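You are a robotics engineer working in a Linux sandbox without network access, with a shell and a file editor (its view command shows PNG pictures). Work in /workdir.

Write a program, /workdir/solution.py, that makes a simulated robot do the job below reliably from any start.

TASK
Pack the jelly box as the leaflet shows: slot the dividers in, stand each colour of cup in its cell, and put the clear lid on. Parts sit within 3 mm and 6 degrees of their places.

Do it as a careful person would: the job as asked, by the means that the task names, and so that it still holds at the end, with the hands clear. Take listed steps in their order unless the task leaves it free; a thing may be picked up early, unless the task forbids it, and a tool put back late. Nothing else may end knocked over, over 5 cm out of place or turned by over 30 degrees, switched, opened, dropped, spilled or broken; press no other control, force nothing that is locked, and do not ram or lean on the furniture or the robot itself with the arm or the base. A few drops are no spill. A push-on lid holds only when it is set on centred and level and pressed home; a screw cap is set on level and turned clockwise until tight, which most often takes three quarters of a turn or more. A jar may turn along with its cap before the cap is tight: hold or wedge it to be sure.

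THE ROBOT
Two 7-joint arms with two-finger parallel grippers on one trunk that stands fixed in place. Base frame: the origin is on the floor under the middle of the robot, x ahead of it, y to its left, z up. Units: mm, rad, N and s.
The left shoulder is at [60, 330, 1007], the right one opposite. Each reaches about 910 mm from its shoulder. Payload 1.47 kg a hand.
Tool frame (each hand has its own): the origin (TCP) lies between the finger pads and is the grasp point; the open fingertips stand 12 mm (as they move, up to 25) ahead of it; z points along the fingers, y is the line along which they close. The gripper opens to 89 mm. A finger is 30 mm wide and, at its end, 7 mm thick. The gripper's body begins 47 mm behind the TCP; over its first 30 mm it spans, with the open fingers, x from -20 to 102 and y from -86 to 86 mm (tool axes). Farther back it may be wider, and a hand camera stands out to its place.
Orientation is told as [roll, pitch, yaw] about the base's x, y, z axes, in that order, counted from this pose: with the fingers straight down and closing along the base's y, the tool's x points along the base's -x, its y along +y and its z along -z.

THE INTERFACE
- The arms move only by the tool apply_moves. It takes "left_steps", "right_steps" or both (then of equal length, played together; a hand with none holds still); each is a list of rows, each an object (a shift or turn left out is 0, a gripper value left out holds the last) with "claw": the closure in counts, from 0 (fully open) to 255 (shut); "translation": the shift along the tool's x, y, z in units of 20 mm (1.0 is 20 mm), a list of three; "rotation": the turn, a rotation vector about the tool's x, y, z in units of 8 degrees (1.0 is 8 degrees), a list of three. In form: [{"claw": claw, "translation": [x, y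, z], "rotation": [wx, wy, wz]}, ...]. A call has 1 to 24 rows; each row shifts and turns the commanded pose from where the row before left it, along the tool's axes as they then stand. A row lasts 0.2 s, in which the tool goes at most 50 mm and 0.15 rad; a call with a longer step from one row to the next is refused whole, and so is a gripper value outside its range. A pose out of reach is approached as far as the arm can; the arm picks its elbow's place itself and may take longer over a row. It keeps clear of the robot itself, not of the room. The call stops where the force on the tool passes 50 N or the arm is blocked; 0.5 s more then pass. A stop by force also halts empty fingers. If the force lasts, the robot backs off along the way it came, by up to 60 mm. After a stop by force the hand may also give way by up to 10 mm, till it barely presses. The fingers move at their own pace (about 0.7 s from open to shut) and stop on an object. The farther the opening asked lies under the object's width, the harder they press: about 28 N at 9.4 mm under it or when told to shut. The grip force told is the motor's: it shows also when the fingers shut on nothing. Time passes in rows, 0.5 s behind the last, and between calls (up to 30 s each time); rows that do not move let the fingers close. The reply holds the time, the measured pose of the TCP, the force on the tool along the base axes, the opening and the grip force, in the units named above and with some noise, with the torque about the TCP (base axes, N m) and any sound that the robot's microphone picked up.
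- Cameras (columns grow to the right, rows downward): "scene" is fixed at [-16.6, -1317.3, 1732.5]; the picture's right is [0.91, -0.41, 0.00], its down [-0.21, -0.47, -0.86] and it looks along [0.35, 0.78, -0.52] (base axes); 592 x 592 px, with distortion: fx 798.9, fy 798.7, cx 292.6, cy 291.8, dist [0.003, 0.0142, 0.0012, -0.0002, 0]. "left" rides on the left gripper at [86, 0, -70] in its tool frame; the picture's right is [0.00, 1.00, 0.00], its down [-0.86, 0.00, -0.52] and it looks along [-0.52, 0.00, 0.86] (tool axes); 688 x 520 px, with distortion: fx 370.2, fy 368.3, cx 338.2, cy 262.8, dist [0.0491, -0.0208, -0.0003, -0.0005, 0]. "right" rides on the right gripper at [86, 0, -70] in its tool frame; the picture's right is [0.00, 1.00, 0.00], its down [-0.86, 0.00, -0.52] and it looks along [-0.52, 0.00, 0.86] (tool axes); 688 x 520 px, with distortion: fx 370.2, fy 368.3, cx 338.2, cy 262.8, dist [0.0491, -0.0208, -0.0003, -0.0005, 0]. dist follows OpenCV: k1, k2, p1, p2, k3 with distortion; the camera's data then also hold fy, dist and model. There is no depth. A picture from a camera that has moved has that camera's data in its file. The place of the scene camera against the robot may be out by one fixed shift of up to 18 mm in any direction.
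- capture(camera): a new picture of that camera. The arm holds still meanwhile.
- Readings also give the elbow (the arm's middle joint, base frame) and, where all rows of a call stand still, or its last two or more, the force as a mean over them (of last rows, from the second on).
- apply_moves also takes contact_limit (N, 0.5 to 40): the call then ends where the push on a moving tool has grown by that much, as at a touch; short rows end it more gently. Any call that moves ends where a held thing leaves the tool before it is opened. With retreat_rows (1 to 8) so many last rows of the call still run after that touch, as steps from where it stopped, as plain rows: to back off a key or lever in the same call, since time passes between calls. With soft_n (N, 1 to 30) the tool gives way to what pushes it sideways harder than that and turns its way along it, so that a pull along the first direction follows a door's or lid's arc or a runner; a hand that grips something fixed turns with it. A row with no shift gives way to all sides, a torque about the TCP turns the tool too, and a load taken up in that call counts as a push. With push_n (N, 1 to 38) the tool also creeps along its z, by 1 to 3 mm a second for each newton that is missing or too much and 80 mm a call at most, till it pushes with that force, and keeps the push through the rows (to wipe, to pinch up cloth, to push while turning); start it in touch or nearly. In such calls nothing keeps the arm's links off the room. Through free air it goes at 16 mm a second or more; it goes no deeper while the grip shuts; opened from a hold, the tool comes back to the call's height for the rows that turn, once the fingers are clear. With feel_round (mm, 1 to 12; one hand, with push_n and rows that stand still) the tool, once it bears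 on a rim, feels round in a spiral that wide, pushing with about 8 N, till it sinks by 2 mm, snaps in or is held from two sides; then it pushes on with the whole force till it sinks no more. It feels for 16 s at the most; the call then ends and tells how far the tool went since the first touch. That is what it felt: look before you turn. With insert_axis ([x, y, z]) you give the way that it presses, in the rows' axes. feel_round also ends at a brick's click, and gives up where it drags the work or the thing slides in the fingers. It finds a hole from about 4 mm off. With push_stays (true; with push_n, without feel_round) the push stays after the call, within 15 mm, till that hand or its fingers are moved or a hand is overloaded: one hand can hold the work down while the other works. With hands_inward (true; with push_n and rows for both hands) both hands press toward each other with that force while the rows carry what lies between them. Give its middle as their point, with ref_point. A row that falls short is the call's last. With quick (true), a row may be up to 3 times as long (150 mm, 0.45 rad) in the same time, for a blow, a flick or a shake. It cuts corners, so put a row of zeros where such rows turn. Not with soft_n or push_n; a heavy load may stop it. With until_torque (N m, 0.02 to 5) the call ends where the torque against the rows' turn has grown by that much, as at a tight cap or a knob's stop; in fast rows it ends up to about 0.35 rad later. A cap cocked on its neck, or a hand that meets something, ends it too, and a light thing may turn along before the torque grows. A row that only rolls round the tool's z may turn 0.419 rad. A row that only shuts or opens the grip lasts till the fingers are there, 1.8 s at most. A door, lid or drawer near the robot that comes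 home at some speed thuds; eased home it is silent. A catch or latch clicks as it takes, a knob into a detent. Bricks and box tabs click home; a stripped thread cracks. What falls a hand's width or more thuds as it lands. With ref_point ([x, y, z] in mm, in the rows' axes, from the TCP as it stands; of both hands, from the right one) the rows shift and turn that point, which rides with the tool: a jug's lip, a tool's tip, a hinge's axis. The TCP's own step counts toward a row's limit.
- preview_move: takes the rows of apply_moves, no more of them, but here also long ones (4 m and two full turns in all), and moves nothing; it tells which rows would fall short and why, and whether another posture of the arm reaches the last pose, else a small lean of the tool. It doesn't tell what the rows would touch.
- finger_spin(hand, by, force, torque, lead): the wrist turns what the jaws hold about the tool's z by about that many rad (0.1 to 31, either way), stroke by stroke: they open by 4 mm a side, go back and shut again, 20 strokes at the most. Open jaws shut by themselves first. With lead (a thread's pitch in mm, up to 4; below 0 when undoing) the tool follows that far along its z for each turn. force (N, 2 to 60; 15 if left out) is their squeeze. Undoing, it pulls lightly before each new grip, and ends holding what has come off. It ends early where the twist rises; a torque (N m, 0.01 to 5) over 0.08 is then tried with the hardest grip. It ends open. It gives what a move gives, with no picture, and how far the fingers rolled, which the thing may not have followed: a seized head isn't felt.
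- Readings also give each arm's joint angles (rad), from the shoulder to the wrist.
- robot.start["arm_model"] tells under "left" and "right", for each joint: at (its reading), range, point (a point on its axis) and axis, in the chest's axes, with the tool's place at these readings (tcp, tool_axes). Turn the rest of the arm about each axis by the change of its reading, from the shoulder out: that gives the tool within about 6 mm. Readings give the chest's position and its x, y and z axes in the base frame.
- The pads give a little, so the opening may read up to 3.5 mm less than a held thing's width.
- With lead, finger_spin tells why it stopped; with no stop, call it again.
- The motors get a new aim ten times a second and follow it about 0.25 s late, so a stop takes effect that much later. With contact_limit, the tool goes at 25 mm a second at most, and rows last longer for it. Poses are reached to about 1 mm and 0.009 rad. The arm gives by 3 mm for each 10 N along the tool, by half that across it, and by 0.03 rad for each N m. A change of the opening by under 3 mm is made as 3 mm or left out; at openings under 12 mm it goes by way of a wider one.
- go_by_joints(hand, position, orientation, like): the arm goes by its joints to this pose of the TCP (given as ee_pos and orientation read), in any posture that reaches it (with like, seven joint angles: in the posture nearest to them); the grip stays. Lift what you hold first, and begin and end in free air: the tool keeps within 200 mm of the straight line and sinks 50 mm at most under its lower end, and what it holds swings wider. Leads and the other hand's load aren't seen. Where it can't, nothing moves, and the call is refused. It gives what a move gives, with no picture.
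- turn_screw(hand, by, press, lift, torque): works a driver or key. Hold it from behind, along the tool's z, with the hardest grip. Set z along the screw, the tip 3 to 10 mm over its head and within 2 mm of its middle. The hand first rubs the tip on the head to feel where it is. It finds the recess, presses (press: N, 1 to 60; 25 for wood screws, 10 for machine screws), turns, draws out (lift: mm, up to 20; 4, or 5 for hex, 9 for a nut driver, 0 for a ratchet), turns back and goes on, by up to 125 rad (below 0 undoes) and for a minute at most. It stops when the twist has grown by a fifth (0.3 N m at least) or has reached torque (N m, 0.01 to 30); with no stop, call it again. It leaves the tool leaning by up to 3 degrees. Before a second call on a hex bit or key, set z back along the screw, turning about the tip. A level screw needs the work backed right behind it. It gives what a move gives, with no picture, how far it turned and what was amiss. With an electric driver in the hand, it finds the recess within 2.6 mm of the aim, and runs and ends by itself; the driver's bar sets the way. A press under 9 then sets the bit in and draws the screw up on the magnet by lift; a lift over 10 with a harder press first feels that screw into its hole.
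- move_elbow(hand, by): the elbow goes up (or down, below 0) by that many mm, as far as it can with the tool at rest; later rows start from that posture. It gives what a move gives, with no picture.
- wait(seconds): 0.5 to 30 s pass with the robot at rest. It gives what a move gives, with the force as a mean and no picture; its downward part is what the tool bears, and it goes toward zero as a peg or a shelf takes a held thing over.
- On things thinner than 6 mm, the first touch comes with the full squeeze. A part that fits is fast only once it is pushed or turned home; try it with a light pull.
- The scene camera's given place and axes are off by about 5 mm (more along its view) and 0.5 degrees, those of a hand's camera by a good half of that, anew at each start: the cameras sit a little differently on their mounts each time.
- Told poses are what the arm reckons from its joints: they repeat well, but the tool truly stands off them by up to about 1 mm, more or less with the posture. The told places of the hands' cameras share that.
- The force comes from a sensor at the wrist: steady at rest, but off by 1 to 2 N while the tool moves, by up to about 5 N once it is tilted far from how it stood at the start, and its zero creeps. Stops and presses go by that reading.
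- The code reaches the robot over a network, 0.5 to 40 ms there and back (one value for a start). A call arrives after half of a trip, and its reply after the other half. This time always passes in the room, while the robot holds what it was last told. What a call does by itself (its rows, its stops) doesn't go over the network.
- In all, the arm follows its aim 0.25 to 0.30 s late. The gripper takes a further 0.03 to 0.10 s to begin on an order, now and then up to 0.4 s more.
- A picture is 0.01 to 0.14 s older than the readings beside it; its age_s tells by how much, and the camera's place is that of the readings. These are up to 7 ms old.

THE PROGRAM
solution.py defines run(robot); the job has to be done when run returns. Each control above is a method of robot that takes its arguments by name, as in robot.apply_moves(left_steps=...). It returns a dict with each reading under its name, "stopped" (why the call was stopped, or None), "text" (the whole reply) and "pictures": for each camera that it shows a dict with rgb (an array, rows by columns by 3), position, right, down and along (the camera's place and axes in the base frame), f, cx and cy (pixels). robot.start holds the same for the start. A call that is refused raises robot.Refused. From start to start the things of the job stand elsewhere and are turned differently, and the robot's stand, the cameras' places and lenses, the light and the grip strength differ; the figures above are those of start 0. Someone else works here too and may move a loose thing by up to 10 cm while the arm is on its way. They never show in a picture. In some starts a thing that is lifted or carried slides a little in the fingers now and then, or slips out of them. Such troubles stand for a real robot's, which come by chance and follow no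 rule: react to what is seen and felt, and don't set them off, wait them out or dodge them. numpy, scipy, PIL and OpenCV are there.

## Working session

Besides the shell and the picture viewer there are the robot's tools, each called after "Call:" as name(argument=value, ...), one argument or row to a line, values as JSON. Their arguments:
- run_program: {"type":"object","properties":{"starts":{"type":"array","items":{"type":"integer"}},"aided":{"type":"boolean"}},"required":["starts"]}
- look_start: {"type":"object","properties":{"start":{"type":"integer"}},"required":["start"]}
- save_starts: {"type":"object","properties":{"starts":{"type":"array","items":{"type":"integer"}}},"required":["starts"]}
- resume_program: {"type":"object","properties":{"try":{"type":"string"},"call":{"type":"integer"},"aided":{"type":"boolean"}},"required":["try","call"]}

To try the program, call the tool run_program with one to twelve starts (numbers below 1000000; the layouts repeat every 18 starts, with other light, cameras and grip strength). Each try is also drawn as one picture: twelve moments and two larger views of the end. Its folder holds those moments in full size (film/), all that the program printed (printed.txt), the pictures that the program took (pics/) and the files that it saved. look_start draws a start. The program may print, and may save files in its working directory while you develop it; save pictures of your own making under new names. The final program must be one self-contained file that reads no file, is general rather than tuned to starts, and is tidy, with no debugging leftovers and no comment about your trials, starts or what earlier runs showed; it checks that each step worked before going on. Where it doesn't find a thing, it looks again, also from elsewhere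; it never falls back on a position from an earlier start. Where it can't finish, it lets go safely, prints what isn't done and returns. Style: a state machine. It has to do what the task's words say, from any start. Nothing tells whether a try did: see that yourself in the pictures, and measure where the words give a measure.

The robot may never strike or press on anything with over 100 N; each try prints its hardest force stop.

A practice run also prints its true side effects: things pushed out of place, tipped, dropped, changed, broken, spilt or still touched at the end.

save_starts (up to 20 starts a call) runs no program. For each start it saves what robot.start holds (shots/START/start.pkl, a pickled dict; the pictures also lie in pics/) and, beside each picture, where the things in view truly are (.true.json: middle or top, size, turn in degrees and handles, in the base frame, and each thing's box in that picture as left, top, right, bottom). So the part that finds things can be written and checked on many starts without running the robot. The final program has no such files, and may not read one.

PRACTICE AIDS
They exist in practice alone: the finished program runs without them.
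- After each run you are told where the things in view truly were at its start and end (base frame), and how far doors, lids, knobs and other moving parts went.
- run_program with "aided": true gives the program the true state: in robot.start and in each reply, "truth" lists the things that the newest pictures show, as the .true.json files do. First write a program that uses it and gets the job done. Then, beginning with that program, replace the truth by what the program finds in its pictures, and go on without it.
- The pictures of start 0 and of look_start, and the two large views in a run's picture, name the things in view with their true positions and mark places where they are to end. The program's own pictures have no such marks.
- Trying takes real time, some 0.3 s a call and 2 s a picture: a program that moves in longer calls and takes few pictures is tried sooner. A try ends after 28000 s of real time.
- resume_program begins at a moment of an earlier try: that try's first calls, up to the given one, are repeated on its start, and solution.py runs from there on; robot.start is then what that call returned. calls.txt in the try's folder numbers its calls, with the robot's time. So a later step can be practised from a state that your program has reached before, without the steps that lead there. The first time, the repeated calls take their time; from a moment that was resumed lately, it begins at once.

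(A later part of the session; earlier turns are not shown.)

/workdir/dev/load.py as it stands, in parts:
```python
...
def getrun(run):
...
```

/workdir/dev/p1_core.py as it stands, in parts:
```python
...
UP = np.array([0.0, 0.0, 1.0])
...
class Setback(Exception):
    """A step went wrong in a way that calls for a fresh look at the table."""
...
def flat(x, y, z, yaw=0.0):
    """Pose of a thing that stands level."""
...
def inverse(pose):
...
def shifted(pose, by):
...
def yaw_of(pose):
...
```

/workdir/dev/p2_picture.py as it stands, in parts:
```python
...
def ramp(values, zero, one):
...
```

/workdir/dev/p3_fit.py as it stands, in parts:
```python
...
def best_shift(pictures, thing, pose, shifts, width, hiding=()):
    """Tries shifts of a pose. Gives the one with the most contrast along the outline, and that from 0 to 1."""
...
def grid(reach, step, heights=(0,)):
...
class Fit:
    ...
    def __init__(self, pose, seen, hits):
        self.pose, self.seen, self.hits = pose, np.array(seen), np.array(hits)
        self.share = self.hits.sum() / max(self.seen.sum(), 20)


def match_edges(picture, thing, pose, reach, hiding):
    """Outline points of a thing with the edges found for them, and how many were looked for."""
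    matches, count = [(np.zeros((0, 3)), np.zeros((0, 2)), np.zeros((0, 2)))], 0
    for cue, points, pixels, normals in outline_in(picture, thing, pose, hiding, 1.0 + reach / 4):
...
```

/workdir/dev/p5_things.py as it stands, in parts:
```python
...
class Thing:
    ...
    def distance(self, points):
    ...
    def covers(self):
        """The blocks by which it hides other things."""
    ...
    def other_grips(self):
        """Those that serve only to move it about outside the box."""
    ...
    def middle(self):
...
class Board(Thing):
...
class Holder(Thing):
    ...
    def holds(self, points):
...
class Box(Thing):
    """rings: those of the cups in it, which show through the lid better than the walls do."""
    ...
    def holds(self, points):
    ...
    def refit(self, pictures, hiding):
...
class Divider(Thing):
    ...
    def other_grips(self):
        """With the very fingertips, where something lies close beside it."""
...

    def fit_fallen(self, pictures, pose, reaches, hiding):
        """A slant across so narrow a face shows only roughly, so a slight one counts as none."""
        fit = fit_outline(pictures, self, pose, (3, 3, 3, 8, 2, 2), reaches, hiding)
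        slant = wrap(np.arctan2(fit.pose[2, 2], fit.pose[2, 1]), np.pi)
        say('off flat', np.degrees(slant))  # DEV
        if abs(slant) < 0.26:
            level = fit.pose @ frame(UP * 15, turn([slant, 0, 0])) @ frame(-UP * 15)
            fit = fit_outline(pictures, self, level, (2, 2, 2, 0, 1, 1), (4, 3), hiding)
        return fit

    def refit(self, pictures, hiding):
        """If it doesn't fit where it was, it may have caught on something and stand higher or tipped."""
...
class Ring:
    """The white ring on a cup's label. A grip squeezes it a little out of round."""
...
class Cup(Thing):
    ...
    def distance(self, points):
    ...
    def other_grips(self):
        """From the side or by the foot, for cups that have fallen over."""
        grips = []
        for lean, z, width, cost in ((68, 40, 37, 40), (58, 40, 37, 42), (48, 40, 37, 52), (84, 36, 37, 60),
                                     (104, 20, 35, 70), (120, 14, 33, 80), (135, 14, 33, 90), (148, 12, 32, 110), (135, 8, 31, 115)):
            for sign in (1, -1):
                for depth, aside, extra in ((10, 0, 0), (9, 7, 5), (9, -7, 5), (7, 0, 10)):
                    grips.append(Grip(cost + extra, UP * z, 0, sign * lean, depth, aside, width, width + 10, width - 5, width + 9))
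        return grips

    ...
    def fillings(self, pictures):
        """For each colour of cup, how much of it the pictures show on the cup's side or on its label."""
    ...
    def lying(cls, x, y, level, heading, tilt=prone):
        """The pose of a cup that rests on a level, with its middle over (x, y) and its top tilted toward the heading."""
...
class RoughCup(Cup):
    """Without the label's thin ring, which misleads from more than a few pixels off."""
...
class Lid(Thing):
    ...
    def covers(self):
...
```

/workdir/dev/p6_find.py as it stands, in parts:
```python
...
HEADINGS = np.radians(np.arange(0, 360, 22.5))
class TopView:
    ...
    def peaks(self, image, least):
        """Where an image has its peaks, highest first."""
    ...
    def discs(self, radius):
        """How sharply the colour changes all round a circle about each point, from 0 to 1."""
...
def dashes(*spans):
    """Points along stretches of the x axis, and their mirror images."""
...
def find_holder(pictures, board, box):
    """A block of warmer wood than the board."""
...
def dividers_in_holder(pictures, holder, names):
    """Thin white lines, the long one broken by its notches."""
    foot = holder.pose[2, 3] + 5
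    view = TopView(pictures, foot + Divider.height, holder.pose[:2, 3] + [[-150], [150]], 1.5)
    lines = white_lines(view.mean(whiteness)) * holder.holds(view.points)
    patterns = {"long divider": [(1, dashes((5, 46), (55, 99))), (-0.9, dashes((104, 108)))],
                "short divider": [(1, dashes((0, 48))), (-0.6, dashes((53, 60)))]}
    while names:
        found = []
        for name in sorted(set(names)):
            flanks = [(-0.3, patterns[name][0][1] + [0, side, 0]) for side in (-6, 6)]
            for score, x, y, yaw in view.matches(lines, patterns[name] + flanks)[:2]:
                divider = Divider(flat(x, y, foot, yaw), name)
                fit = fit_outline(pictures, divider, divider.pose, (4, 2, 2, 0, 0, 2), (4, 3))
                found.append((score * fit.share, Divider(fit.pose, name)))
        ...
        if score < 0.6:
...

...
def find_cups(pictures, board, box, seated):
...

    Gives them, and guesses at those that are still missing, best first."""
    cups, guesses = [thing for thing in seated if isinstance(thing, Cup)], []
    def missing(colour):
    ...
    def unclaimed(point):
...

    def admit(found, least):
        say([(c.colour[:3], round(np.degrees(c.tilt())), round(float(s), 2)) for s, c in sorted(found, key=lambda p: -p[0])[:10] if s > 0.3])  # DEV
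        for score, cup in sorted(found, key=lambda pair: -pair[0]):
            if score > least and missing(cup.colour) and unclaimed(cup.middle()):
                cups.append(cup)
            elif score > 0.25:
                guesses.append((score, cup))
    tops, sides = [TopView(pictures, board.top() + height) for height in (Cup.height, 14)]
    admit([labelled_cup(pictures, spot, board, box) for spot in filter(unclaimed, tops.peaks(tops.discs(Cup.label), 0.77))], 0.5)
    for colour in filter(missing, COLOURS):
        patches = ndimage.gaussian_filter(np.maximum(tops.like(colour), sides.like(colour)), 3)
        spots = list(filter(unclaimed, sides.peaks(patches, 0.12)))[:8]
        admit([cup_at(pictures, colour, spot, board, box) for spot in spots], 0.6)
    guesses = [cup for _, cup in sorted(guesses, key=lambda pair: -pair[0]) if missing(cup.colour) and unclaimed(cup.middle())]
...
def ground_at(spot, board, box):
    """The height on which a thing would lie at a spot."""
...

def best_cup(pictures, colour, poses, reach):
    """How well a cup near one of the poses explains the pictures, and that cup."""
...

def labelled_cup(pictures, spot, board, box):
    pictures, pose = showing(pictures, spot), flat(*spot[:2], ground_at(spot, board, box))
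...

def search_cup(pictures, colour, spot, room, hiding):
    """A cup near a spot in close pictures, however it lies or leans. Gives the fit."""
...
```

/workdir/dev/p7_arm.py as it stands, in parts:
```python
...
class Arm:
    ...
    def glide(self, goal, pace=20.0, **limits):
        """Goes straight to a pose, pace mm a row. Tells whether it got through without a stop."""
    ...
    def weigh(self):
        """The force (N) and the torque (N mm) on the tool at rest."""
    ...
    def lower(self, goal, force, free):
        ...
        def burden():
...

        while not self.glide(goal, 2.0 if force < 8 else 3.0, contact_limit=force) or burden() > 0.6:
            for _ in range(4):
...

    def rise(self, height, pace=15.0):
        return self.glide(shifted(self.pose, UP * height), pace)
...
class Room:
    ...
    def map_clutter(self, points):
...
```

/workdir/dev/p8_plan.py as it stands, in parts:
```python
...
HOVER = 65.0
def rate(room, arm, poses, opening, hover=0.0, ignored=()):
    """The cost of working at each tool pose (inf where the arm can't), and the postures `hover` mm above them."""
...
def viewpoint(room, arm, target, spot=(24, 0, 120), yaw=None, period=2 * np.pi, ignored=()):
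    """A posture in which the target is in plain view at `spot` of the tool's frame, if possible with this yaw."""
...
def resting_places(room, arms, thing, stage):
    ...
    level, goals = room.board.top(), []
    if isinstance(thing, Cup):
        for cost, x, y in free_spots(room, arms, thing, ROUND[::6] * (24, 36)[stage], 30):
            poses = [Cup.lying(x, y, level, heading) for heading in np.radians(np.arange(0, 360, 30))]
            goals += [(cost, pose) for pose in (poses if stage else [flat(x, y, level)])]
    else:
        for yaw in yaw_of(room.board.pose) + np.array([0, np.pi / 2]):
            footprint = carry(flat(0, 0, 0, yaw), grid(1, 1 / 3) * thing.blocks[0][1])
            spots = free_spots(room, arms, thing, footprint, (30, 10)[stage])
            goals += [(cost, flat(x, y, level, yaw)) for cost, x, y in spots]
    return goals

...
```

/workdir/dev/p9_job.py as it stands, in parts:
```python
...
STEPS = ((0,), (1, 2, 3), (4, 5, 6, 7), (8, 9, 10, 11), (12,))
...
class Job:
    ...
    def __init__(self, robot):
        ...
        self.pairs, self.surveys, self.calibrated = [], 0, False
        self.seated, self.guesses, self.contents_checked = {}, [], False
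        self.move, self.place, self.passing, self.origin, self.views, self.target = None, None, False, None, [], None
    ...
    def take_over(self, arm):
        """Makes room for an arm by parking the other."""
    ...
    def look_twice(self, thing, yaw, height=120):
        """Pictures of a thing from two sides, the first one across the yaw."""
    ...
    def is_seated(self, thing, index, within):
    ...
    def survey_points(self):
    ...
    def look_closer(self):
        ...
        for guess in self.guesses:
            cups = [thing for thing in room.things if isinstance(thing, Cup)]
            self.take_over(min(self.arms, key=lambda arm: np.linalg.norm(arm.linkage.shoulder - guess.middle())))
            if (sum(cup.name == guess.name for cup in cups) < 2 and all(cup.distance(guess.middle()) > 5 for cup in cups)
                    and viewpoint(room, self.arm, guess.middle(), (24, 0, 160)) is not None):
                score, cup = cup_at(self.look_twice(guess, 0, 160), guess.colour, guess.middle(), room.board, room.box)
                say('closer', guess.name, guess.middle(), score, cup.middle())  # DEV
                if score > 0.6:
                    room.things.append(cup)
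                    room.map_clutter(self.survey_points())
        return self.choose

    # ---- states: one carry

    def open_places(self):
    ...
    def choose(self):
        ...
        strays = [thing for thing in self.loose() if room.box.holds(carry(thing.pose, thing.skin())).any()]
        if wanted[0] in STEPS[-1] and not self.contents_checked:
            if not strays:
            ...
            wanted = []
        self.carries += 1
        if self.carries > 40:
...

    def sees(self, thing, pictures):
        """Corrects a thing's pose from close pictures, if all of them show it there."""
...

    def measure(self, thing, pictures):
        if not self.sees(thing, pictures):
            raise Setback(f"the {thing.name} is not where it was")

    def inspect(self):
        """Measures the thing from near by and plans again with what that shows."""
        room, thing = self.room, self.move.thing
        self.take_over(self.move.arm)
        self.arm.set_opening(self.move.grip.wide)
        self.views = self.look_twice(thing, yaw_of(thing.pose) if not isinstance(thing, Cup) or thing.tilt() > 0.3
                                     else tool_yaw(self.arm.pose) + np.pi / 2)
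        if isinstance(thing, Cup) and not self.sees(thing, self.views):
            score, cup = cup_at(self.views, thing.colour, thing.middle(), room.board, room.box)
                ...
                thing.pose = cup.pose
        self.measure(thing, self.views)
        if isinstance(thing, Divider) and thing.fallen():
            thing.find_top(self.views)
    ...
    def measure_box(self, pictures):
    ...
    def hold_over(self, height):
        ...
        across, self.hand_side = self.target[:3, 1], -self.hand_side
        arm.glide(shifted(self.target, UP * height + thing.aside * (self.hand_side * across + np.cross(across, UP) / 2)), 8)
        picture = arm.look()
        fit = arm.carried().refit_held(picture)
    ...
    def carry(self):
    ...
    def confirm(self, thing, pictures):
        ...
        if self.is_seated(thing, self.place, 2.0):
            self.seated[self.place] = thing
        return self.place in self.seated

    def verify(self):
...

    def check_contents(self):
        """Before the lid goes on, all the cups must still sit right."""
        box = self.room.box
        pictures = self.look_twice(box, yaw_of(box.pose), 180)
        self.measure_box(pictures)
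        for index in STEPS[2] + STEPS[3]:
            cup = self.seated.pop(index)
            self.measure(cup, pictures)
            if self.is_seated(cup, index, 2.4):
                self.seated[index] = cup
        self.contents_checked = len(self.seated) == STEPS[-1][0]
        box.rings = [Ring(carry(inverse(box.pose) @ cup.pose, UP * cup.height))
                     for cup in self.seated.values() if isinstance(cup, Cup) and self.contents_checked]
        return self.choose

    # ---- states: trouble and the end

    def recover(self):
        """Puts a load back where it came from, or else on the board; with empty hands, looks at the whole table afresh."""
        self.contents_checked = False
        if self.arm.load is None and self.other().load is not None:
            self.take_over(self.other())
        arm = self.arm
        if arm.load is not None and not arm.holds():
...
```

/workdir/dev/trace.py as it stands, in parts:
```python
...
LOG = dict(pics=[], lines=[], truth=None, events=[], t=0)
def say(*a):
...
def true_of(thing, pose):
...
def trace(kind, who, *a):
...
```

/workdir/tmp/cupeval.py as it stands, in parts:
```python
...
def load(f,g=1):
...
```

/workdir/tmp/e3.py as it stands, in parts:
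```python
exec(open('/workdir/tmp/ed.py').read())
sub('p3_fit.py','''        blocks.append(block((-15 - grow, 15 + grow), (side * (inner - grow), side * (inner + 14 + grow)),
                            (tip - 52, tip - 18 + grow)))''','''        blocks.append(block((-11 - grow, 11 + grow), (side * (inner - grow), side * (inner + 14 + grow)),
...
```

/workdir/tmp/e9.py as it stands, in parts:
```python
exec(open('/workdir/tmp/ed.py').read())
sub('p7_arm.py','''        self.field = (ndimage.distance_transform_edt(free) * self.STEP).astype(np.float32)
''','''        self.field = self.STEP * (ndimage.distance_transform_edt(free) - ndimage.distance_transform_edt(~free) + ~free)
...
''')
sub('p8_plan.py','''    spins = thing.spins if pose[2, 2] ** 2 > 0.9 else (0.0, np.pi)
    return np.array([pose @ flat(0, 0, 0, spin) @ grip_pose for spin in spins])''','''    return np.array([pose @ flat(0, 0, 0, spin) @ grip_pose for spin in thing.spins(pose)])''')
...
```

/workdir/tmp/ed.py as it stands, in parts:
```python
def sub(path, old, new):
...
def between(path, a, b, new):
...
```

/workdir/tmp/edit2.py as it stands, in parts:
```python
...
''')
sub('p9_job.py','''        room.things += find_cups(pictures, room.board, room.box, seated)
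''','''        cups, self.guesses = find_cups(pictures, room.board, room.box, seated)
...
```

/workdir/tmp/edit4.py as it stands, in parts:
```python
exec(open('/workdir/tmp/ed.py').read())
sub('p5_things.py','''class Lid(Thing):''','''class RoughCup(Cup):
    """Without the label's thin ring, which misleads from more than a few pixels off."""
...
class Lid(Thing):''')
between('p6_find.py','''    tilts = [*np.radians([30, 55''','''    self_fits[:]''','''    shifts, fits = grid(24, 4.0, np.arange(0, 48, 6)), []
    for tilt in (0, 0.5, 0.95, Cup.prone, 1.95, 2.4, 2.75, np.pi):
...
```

```bash
cd /workdir && cat > tmp/edit5.py <<'EOF'
exec(open('/workdir/tmp/ed.py').read())
between('p6_find.py','def best_cup(','def labelled_cup(','''def colour_agrees(pictures, cup):
    """From 0 to 1. Seen from above, a cup shows little but its pale label."""
    filling = cup.fillings(pictures)[cup.colour]
    return ramp(filling, 0.02, 0.12) if cup.tilt() < 1 else ramp(filling, 0.1, 0.4)


def best_cup(pictures, colour, poses, reach):
    """How well a cup near one of the poses explains the pictures, and that cup."""
    found = [best_shift(pictures, Cup(pose, colour), pose, grid(reach, 3.0), 2.5) for pose in poses]
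    return max([(score * colour_agrees(pictures, Cup(pose, colour)), Cup(pose, colour)) for pose, score in found],
               key=lambda pair: pair[0])


''')
between('p6_find.py','def search_cup(',None,'''def search_cup(pictures, guess, room):
    """The same for a cup near a guess in close pictures, however it lies or leans."""
    x, y, level = *guess.middle()[:2], ground_at(guess.middle(), room.board, room.box)
    shifts, hiding, found = grid(24, 4.0, np.arange(0, 48, 6)), room.covers(guess), []
    for tilt in (0, 0.5, 0.95, Cup.prone, 1.95, 2.4, 2.75, np.pi):
        slanted = 0 < tilt < np.pi
        poses = [Cup.lying(x, y, level, heading, tilt) for heading in (HEADINGS if slanted else [0])]
        coarse = [best_shift(pictures, RoughCup(pose, guess.colour), pose, shifts, 5.0) for pose in poses]
        for pose, _ in sorted(coarse, key=lambda pair: -pair[1])[:2]:
            if slanted:
                pose = RoughCup(pose, guess.colour).refit(pictures, hiding).pose
            fit = Cup(pose, guess.colour).refit(pictures, hiding)
            cup = Cup(fit.pose, guess.colour)
            found.append((fit.share * fit.in_all() * colour_agrees(pictures, cup), cup))
    return max(found, key=lambda pair: pair[0])


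''')
sub('p3_fit.py','''        self.share = self.hits.sum() / max(self.seen.sum(), 20)
''','''        self.share = self.hits.sum() / max(self.seen.sum(), 20)

    def in_all(self):
        """Whether every picture bears it out."""
        return np.all(self.hits >= 0.27 * self.seen)
''')
sub('p6_find.py','''    Gives them, and guesses at those that are still missing, best first."""''','''    Gives them, and guesses at those that are still missing, best first. What has fallen into the box is only a guess."""''')
sub('p6_find.py','''    def admit(found, least):''','''    def admit(found, least, anywhere):''')
sub('p6_find.py','''            if score > least and missing(cup.colour) and unclaimed(cup.middle()):''','''            if score > least and missing(cup.colour) and unclaimed(cup.middle()) and (anywhere or not box.holds(cup.middle())):''')
sub('p6_find.py','''    admit([labelled_cup(pictures, spot, board, box) for spot in filter(unclaimed, tops.peaks(tops.discs(Cup.label), 0.77))], 0.5)
''','''    discs = filter(unclaimed, tops.peaks(tops.discs(Cup.label), 0.77))
    admit([labelled_cup(pictures, spot, board, box) for spot in discs], 0.5, True)
''')
sub('p6_find.py','''for spot in spots], 0.6)''','''for spot in spots], 0.6, False)''')
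sub('p6_find.py','''            elif score > 0.25:''','''            elif score > 0.2:''')
# divider twist
sub('p5_things.py','''    def fit_fallen(self''','''    def find_twist(self, pictures, hiding):
        """A knock can turn a short divider about the spot where it crosses the long one."""
        found = [best_shift(pictures, self, self.pose @ flat(0, 0, 0, yaw), grid(1, 1), 2.5, hiding)
                 for yaw in np.radians(np.arange(-25, 26))]
        pose, score = max(found, key=lambda pair: pair[1])
        if score > 0.6:
            self.pose = pose

    def fit_fallen(self''')
# bounded lowering
between('p7_arm.py','''        while not self.glide(goal, 2.0''','''    def rise(''','''        for _ in range(5):
            if self.glide(goal, 2.0 if force < 8 else 3.0, contact_limit=force) and burden() <= 0.6:
                return None
            for _ in range(4):
                self.rise(-0.7)
                self.weigh()
                if burden() > 0.6:
                    return self.wrench - free
            if self.pose[2, 3] < goal[2, 3] + 1:
                return None
        return self.wrench - free

''')
# handy lying places
sub('p8_plan.py','''            goals += [(cost, pose) for pose in (poses if stage else [flat(x, y, level)])]
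''','''            goals += [(cost, pose) for pose in (poses if stage else [flat(x, y, level)])]
        if stage and goals:
            righting = thing.other_grips()[0]
            poses = [pose @ righting.pose for _, pose in goals]
            costs = np.min([rate(room, arm, poses, righting.wide, HOVER, (thing,))[0] for arm in arms], axis=0)
            goals = [(cost + more, pose) for (cost, pose), more in zip(goals, costs) if np.isfinite(more)]
''')
sub('p5_things.py','''"""From the side or by the foot, for cups that have fallen over."""''','''"""From the side or by the foot, for cups that have fallen over. The first is the best for standing one up."""''')
# job
between('p9_job.py','''            cups = [thing for thing in room.things if isinstance(thing, Cup)]
            self.take_over(min(''','''    # ---- states: one carry''','''            cups = [thing for thing in room.things if isinstance(thing, Cup)]
            if sum(cup.name == guess.name for cup in cups) > 1 or any(cup.distance(guess.middle()) < 5 for cup in cups):
                continue
            self.take_over(min(self.arms, key=lambda arm: np.linalg.norm(arm.linkage.shoulder - guess.middle())))
            if viewpoint(room, self.arm, guess.middle(), (24, 0, 150)) is not None:
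                score, cup = search_cup(self.look_twice(guess, 0, 150), guess, room)
                say('closer', guess.name, guess.middle(), score, true_of(cup, cup.pose))  # DEV
                if score > 0.45:
                    room.things.append(cup)
                    room.map_clutter(self.survey_points())
        return self.choose

''')
between('p9_job.py','''        if wanted[0] in STEPS[-1] and not self.contents_checked:''','''        self.carries += 1''','''        if self.seated and not self.contents_checked and not strays:
            return self.check_contents
        if strays and wanted[0] in STEPS[-1] and not self.contents_checked:
            wanted = []
''')
between('p9_job.py','''    def sees(self''','''    def inspect(''','''    def measure(self, thing, pictures):
        """Corrects a thing's pose from close pictures, all of which must show it there."""
        fit = thing.refit(pictures, self.room.covers(thing))
        trace('fit', self, thing, fit)  # DEV
        if fit.share < 0.35 or not fit.in_all():
            raise Setback(f"the {thing.name} is not where it was")
        thing.pose = fit.pose

''')
between('p9_job.py','''        if isinstance(thing, Cup) and not self.sees(''','''        self.measure(thing, self.views)
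        if isinstance(thing, Divider)''','''        if isinstance(thing, Cup):
            fit = thing.refit(self.views, room.covers(thing))
            if fit.share < 0.8:
                score, cup = search_cup(self.views, thing, room)
                say('refound', fit.share, score, true_of(cup, cup.pose))  # DEV
                if score > max(fit.share * fit.in_all() + 0.1, 0.45):
                    thing.pose = cup.pose
''')
sub('p9_job.py','''        arm.glide(shifted(self.target, UP * height + thing.aside * (self.hand_side * across + np.cross(across, UP) / 2)), 8)
''','''        aside = thing.aside * (self.hand_side * across + np.cross(across, UP) / 2)
        if not arm.glide(shifted(self.target, UP * height + aside), 8, contact_limit=5):
            arm.rise(HOVER - height)
            raise Setback(f"something is in the way of the {thing.name}")
''')
sub('p9_job.py','''            self.seated[self.place] = thing
        return''','''            self.seated[self.place] = thing
            self.contents_checked &= len(self.seated) != STEPS[-1][0]
        return''')
between('p9_job.py','''    def check_contents(''','''    # ---- states: trouble''','''    def check_contents(self):
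        """After a setback, and before the lid goes on, all must still sit right. The cups beside a turned divider come out."""
        room, box = self.room, self.room.box
        pictures = self.look_twice(box, yaw_of(box.pose), 180)
        self.measure_box(pictures)
        before, turned = dict(self.seated), []
        for index, thing in sorted(before.items()):
            del self.seated[index]
            if isinstance(thing, Cup):
                self.measure(thing, pictures)
            elif not thing.long:
                thing.find_twist(pictures, room.covers(thing))
            if self.is_seated(thing, index, 2.4 if isinstance(thing, Cup) else 4):
                if not isinstance(thing, Cup) or all(divider.distance(thing.middle()) > 45 for divider in turned):
                    self.seated[index] = thing
            elif isinstance(thing, Divider):
                turned.append(thing)
        self.contents_checked = len(self.seated) == len(before)
        box.rings = [Ring(carry(inverse(box.pose) @ cup.pose, UP * cup.height))
                     for cup in self.seated.values() if isinstance(cup, Cup) and len(self.seated) == STEPS[-1][0]]
        return self.choose

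''')
sub('p9_job.py','''self.contents_checked = {}, [], False''','''self.contents_checked = {}, [], True''')
sub('p6_find.py','''(-0.6, dashes((53, 60)))''','''(-1.0, dashes((53, 60)))''')
EOF
python3 tmp/edit5.py && sed -n '/def choose/,/def adopt/p' dev/p9_job.py && cat > tmp/d7.py <<'EOF'
import os,sys
sys.argv=sys.argv[:1]+['1','0']
exec(open('/workdir/tmp/cupeval.py').read().split("if __name__")[0])
for f in sorted(_g.glob('tmp/surv/*.pkl'))[int(os.environ['PART'])::2]+['x']:
    if f=='x':
        G=getrun('019_start39'); P=G['P'][0:24]; w=[e for e in G['events'] if e['kind']=='world'][0]; board,box=Board(w['board']),Box(w['box'])
    else: P,board,box,T=load(f)
    h=find_holder(P,board,box); LOG['lines']=[]
    D=list(dividers_in_holder(P,h,['long divider']+['short divider']*3))
    print(f[9:-4],len(D),[tuple(np.abs(carry(inverse(h.pose),d.pose[:3,3])[:2]).round().astype(int).tolist()) for d in D],[l[2:] for l in LOG['lines']],flush=True)
EOF
(PART=0 python3 tmp/d7.py > tmp/e0.txt & PART=1 python3 tmp/d7.py > tmp/e1.txt; wait); sort tmp/e0.txt tmp/e1.txt | cut -c1-200
```

```text
    def choose(self):
        """Picks the next carry. Strays in or on the box come first."""
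        room, places, wanted = self.room, Box.places(), self.open_places()
        if not wanted:
            return self.finish
        strays = [thing for thing in self.loose() if room.box.holds(carry(thing.pose, thing.skin())).any()]
        if self.seated and not self.contents_checked and not strays:
            return self.check_contents
        if strays and wanted[0] in STEPS[-1] and not self.contents_checked:
            wanted = []
        self.carries += 1
        if self.carries > 40:
            return self.give_up
        pool = strays or [thing for thing in self.loose() if any(places[index][0] == thing.name for index in wanted)]
        if not pool:
            raise Setback("not found: " + ", ".join(places[index][0] for index in wanted))
        if strays:
            wanted.sort(key=lambda index: np.linalg.norm(self.goal_of(index)[:3, 3] - strays[0].pose[:3, 3]))
        elif wanted[0] in STEPS[1]:
            wanted.sort(key=lambda index: -self.goal_of(index)[0, 3])
        if (self.plan_packing(self.arms, pool, wanted) or self.plan_resting(self.arms, pool) or self.plan_passing(pool)
                or self.plan_dragging(pool) or self.plan_resting(self.arms, self.neighbours(pool))):
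            return self.inspect
        raise Setback("no way to get hold of: " + ", ".join(thing.name for thing in pool))

    def adopt(self, plans, passing=False):
 4 [(0, 36), (59, 0), (60, 0), (0, 36)] ['lon [0.85, 0.59, 0.73, 0.74]', 'sho [0.74, 0.73]', 'sho [1.0, 0.87]', 'sho [0.87, 0.38]']
 4 [(0, 36), (59, 0), (60, 0), (0, 36)] ['lon [0.85, 0.59, 0.73, 0.74]', 'sho [0.74, 0.73]', 'sho [1.0, 0.87]', 'sho [0.87, 0.38]']
010_start0 4 [(60, 2), (60, 1), (0, 38), (1, 34)] ['sho [0.94, 0.66, 0.95, 0.98]', 'sho [0.94, 0.51, 0.95, 0.85]', 'lon [0.94, 0.51, 0.85, 0.83]', 'sho [0.83, 0.03]']
010_start2 4 [(2, 37), (59, 1), (61, 2), (1, 35)] ['lon [0.89, 0.61, 0.82, 0.82]', 'sho [0.82, 0.82]', 'sho [0.89, 0.7]', 'sho [0.7, 0.04]']
011_start12 4 [(59, 1), (61, 0), (1, 36), (1, 36)] ['sho [0.97, 0.74, 0.99, 0.99]', 'sho [0.97, 0.5, 0.98, 0.92]', 'lon [0.97, 0.5, 0.92, 0.61]', 'sho [0.92, 0.61]']
011_start14 4 [(62, 1), (58, 1), (2, 36), (2, 37)] ['sho [0.81, 0.63, 0.81, 0.82]', 'sho [0.81, 0.42, 0.9, 0.85]', 'sho [0.81, 0.42, 0.85, 0.66]', 'lon [0.81, 0.42]']
011_start3 4 [(1, 36), (61, 1), (59, 0), (1, 37)] ['lon [0.95, 0.63, 0.93, 0.89]', 'sho [0.93, 0.93]', 'sho [1.0, 0.92]', 'sho [0.92, 0.37]']
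011_start5 4 [(58, 1), (2, 35), (62, 1), (1, 37)] ['sho [0.89, 0.66, 0.85, 0.95]', 'lon [0.89, 0.45, 0.85, 0.8]', 'sho [0.85, 0.8]', 'sho [0.8, 0.07]']
011_start7 4 [(59, 1), (60, 1), (1, 37), (1, 35)] ['sho [0.98, 0.74, 1.0, 1.0]', 'sho [0.98, 0.51, 1.0, 0.88]', 'lon [0.98, 0.51, 0.88, 0.76]', 'sho [0.88, 0.62]']
011_start9 4 [(60, 1), (60, 1), (0, 37), (0, 35)] ['sho [0.98, 0.53, 1.0, 0.98]', 'sho [0.98, 0.53, 0.98, 0.89]', 'lon [0.98, 0.53, 0.89, 0.71]', 'sho [0.89, 0.54]']
012_start19 4 [(1, 36), (61, 0), (58, 0), (1, 37)] ['sho [0.78, 0.6, 0.84, 0.94]', 'sho [0.78, 0.6, 0.84, 1.0]', 'sho [0.78, 0.41, 0.84, 0.65]', 'lon [0.78, 0.41]']
012_start22 4 [(61, 1), (59, 2), (1, 35), (2, 37)] ['sho [0.83, 0.57, 0.87, 0.87]', 'sho [0.83, 0.45, 0.83, 0.77]', 'lon [0.83, 0.45, 0.77, 0.73]', 'sho [0.77, 0.03]']
012_start24 4 [(60, 0), (61, 0), (1, 36), (1, 36)] ['sho [0.96, 0.68, 1.0, 1.0]', 'sho [0.96, 0.68, 1.0, 1.0]', 'sho [0.96, 0.68, 1.0, 0.64]', 'lon [0.96, 0.68]']
012_start26 4 [(60, 0), (1, 36), (60, 0), (1, 37)] ['sho [0.81, 0.69, 0.99, 0.93]', 'sho [0.81, 0.53, 0.93, 0.9]', 'sho [0.81, 0.53, 0.9, 0.6]', 'lon [0.81, 0.53]']
012_start28 4 [(60, 1), (61, 1), (1, 35), (0, 37)] ['sho [0.97, 0.75, 1.0, 1.0]', 'sho [0.97, 0.55, 1.0, 0.9]', 'lon [0.97, 0.55, 0.9, 0.88]', 'sho [0.9, 0.33]']
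012_start31 4 [(61, 0), (2, 35), (58, 1), (2, 37)] ['sho [0.78, 0.55, 0.83, 0.83]', 'sho [0.78, 0.43, 0.83, 0.87]', 'sho [0.78, 0.43, 0.83, 0.45]', 'lon [0.78, 0.43]']
012_start33 4 [(60, 0), (60, 1), (1, 35), (0, 37)] ['sho [0.98, 0.64, 0.99, 0.98]', 'sho [0.98, 0.64, 0.98, 0.74]', 'lon [0.98, 0.64, 0.74, 0.76]', 'sho [0.76, 0.6]']
012_start35 4 [(59, 1), (61, 1), (1, 37), (1, 35)] ['sho [0.81, 0.68, 0.99, 0.99]', 'sho [0.81, 0.44, 0.95, 0.9]', 'sho [0.81, 0.44, 0.9, 0.61]', 'lon [0.81, 0.44]']
013_start1 4 [(59, 0), (61, 0), (1, 36), (1, 36)] ['sho [0.91, 0.72, 1.0, 0.97]', 'sho [0.91, 0.26, 0.97, 1.0]', 'sho [0.91, 0.26, 0.97, 0.78]', 'lon [0.91, 0.43]']
013_start14 4 [(2, 37), (62, 1), (2, 36), (58, 1)] ['lon [0.97, 0.64, 0.91, 0.91]', 'sho [0.91, 0.91]', 'sho [0.92, 0.97]', 'sho [0.92, 0.11]']
013_start4 4 [(61, 2), (59, 0), (0, 37), (1, 35)] ['sho [0.96, 0.48, 0.97, 0.97]', 'sho [0.96, 0.48, 0.98, 0.82]', 'lon [0.96, 0.48, 0.82, 0.73]', 'sho [0.82, 0.34]']
013_start6 4 [(0, 36), (60, 0), (0, 36), (60, 1)] ['lon [0.92, 0.63, 0.89, 0.8]', 'sho [0.89, 0.8]', 'sho [0.8, 0.87]', 'sho [0.8, 0.18]']
013_start7 4 [(60, 1), (59, 1), (1, 37), (0, 35)] ['sho [0.98, 0.74, 1.0, 1.0]', 'sho [0.98, 0.52, 1.0, 0.88]', 'lon [0.98, 0.52, 0.88, 0.79]', 'sho [0.88, 0.62]']
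013_start8 4 [(60, 3), (60, 3), (0, 39), (1, 33)] ['sho [0.85, 0.73, 0.99, 1.0]', 'sho [0.85, 0.52, 0.99, 0.99]', 'sho [0.85, 0.52, 0.99, 0.67]', 'lon [0.85, 0.52]']
014_start19 4 [(61, 0), (1, 36), (1, 36), (58, 0)] ['sho [0.87, 0.63, 0.85, 1.0]', 'sho [0.87, 0.42, 0.85, 0.94]', 'lon [0.87, 0.42, 0.85, 0.57]', 'sho [0.85, 0.14]']
014_start22 4 [(61, 1), (59, 2), (1, 35), (2, 37)] ['sho [0.95, 0.68, 0.99, 0.99]', 'sho [0.95, 0.52, 0.99, 0.86]', 'lon [0.95, 0.52, 0.86, 0.78]', 'sho [0.86, 0.41]']
015_start22 0 [] ['lon [0.56, 0.39, 0.52, 0.53]']
015_start24 4 [(60, 1), (61, 1), (1, 36), (0, 35)] ['sho [0.72, 0.55, 0.82, 0.82]', 'sho [0.72, 0.24, 0.77, 0.65]', 'lon [0.72, 0.24, 0.65, 0.59]', 'sho [0.65, 0.26]']
015_start28 4 [(60, 0), (60, 0), (0, 36), (1, 36)] ['sho [0.77, 0.6, 0.82, 0.82]', 'sho [0.77, 0.39, 0.86, 0.91]', 'sho [0.77, 0.39, 0.86, 0.59]', 'lon [0.77, 0.39]']
016_start22 4 [(61, 1), (2, 38), (59, 3), (1, 36)] ['sho [0.76, 0.42, 0.93, 0.92]', 'sho [0.76, 0.42, 0.89, 0.93]', 'sho [0.76, 0.42, 0.89, 0.72]', 'lon [0.76, 0.42]']
016_start24 4 [(59, 1), (61, 0), (1, 36), (1, 36)] ['sho [0.95, 0.68, 1.0, 0.97]', 'sho [0.95, 0.68, 0.97, 0.95]', 'lon [0.95, 0.68, 0.95, 0.66]', 'sho [0.95, 0.25]']
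017_start10 4 [(60, 2), (61, 1), (0, 38), (0, 35)] ['sho [0.98, 0.74, 1.0, 1.0]', 'sho [0.98, 0.5, 1.0, 1.0]', 'sho [0.98, 0.5, 1.0, 0.75]', 'lon [0.98, 0.5]']
017_start11 4 [(61, 0), (60, 2), (1, 35), (0, 37)] ['sho [0.96, 0.41, 0.99, 1.0]', 'sho [0.96, 0.41, 1.0, 1.0]', 'lon [0.96, 0.41, 0.89, 0.88]', 'sho [0.89, 0.31]']
017_start13 4 [(61, 0), (59, 0), (1, 36), (1, 36)] ['sho [0.95, 0.72, 0.95, 0.96]', 'sho [0.95, 0.54, 1.0, 0.97]', 'sho [0.95, 0.54, 0.97, 0.85]', 'lon [0.95, 0.54]']
017_start15 4 [(60, 2), (60, 2), (0, 38), (0, 34)] ['sho [0.98, 0.72, 1.0, 1.0]', 'sho [0.98, 0.51, 1.0, 0.83]', 'lon [0.98, 0.51, 0.83, 0.81]', 'sho [0.81, 0.08]']
017_start16 4 [(60, 1), (60, 1), (0, 37), (0, 35)] ['sho [0.99, 0.72, 1.0, 1.0]', 'sho [0.99, 0.5, 1.0, 0.91]', 'lon [0.99, 0.5, 0.91, 0.75]', 'sho [0.91, 0.63]']
017_start17 4 [(60, 1), (60, 1), (1, 35), (1, 37)] ['sho [0.78, 0.64, 0.8, 0.8]', 'sho [0.78, 0.4, 0.94, 0.65]', 'lon [0.78, 0.4, 0.65, 0.75]', 'sho [0.75, 0.22]']
017_start4 4 [(61, 1), (60, 0), (0, 36), (1, 36)] ['sho [0.95, 0.64, 0.99, 0.99]', 'sho [0.95, 0.51, 0.97, 0.88]', 'lon [0.95, 0.51, 0.88, 0.69]', 'sho [0.88, 0.05]']
017_start5 4 [(1, 35), (59, 1), (61, 1), (1, 37)] ['lon [0.85, 0.61, 0.83, 0.83]', 'sho [0.87, 0.83]', 'sho [0.83, 0.83]', 'sho [0.85, 0.15]']
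018_start108 4 [(62, 0), (58, 0), (2, 36), (2, 36)] ['sho [0.8, 0.63, 0.85, 0.87]', 'sho [0.8, 0.48, 0.85, 0.69]', 'lon [0.8, 0.48, 0.69, 0.6]', 'sho [0.69, 0.03]']
018_start109 4 [(62, 0), (2, 36), (58, 0), (2, 36)] ['sho [0.86, 0.72, 1.0, 1.0]', 'sho [0.86, 0.48, 1.0, 0.99]', 'sho [0.86, 0.48, 0.99, 0.64]', 'lon [0.86, 0.48]']
018_start110 4 [(61, 0), (59, 1), (1, 37), (1, 35)] ['sho [0.98, 0.7, 1.0, 1.0]', 'sho [0.98, 0.55, 0.98, 0.77]', 'lon [0.98, 0.55, 0.77, 0.82]', 'sho [0.8, 0.03]']
018_start111 4 [(61, 2), (59, 1), (2, 35), (2, 38)] ['sho [0.99, 0.69, 1.0, 1.0]', 'sho [0.99, 0.5, 1.0, 0.9]', 'lon [0.99, 0.5, 0.9, 0.84]', 'sho [0.9, 0.33]']
018_start113 4 [(1, 38), (58, 1), (61, 2), (1, 35)] ['lon [0.91, 0.71, 0.9, 0.9]', 'sho [0.9, 0.9]', 'sho [0.97, 0.79]', 'sho [0.79, 0.53]']
```

```bash
cd /workdir; ls; ls dev tmp; wc -l dev/p*.py
```

```text
dev
pics
runs
shots
solution.py
start0
tmp
dev:
base.py
brief.py
build.py
drop.py
drop2.py
endcheck.py
exp_util.py
load.py
mont.py
p1_core.py
p2_picture.py
p3_fit.py
p4_stereo.py
p5_things.py
p6_find.py
p7_arm.py
p8_plan.py
p9_job.py
show.py
trace.py

tmp:
a.py
a1.py
a2.py
a3.py
a4.py
all.txt
b.py
b1.py
c1.py
c2.py
c3.py
cal_cam_left.pkl
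cal_cam_right.pkl
cal_told_left.pkl
cal_told_right.pkl
cupeval.py
d1.py
d2.py
d3.py
d4.py
d5.py
d6.py
d7.py
drops.pkl
e.py
e0.txt
e1.py
e1.txt
e10.py
e11.py
e12.py
e2.py
e3.py
e4.py
e5.py
e6.py
e7.py
e8.py
e9.py
ed.py
edit1.py
edit2.py
edit3.py
edit4.py
edit5.py
end012.txt
f1.py
f2.py
f3.py
f4.py
g1.py
g2.py
g3.py
g4.py
g5.py
h0.py
h1.py
h2.py
h3.py
h4.py
h5.py
held.pkl
k1.py
k2.py
k3.py
k4.py
k5.py
l1.py
l2.py
lf.png
lf.py
m.png
m1.py
m2.png
mksurv.py
mksurv2.py
n.png
o1.txt
o2.txt
patch1.py
prep.py
r1.py
s1.py
s2.py
s3.py
scene_a.png
scene_b.png
sets.pkl
surv
tf.py
tf2.py
unused.py
v1.py
v2.py
v3.py
v4.py
v5.py
v6.py
   161 dev/p1_core.py
   117 dev/p2_picture.py
   179 dev/p3_fit.py
    60 dev/p4_stereo.py
   491 dev/p5_things.py
   314 dev/p6_find.py
   199 dev/p7_arm.py
   179 dev/p8_plan.py
   550 dev/p9_job.py
  2250 total
```

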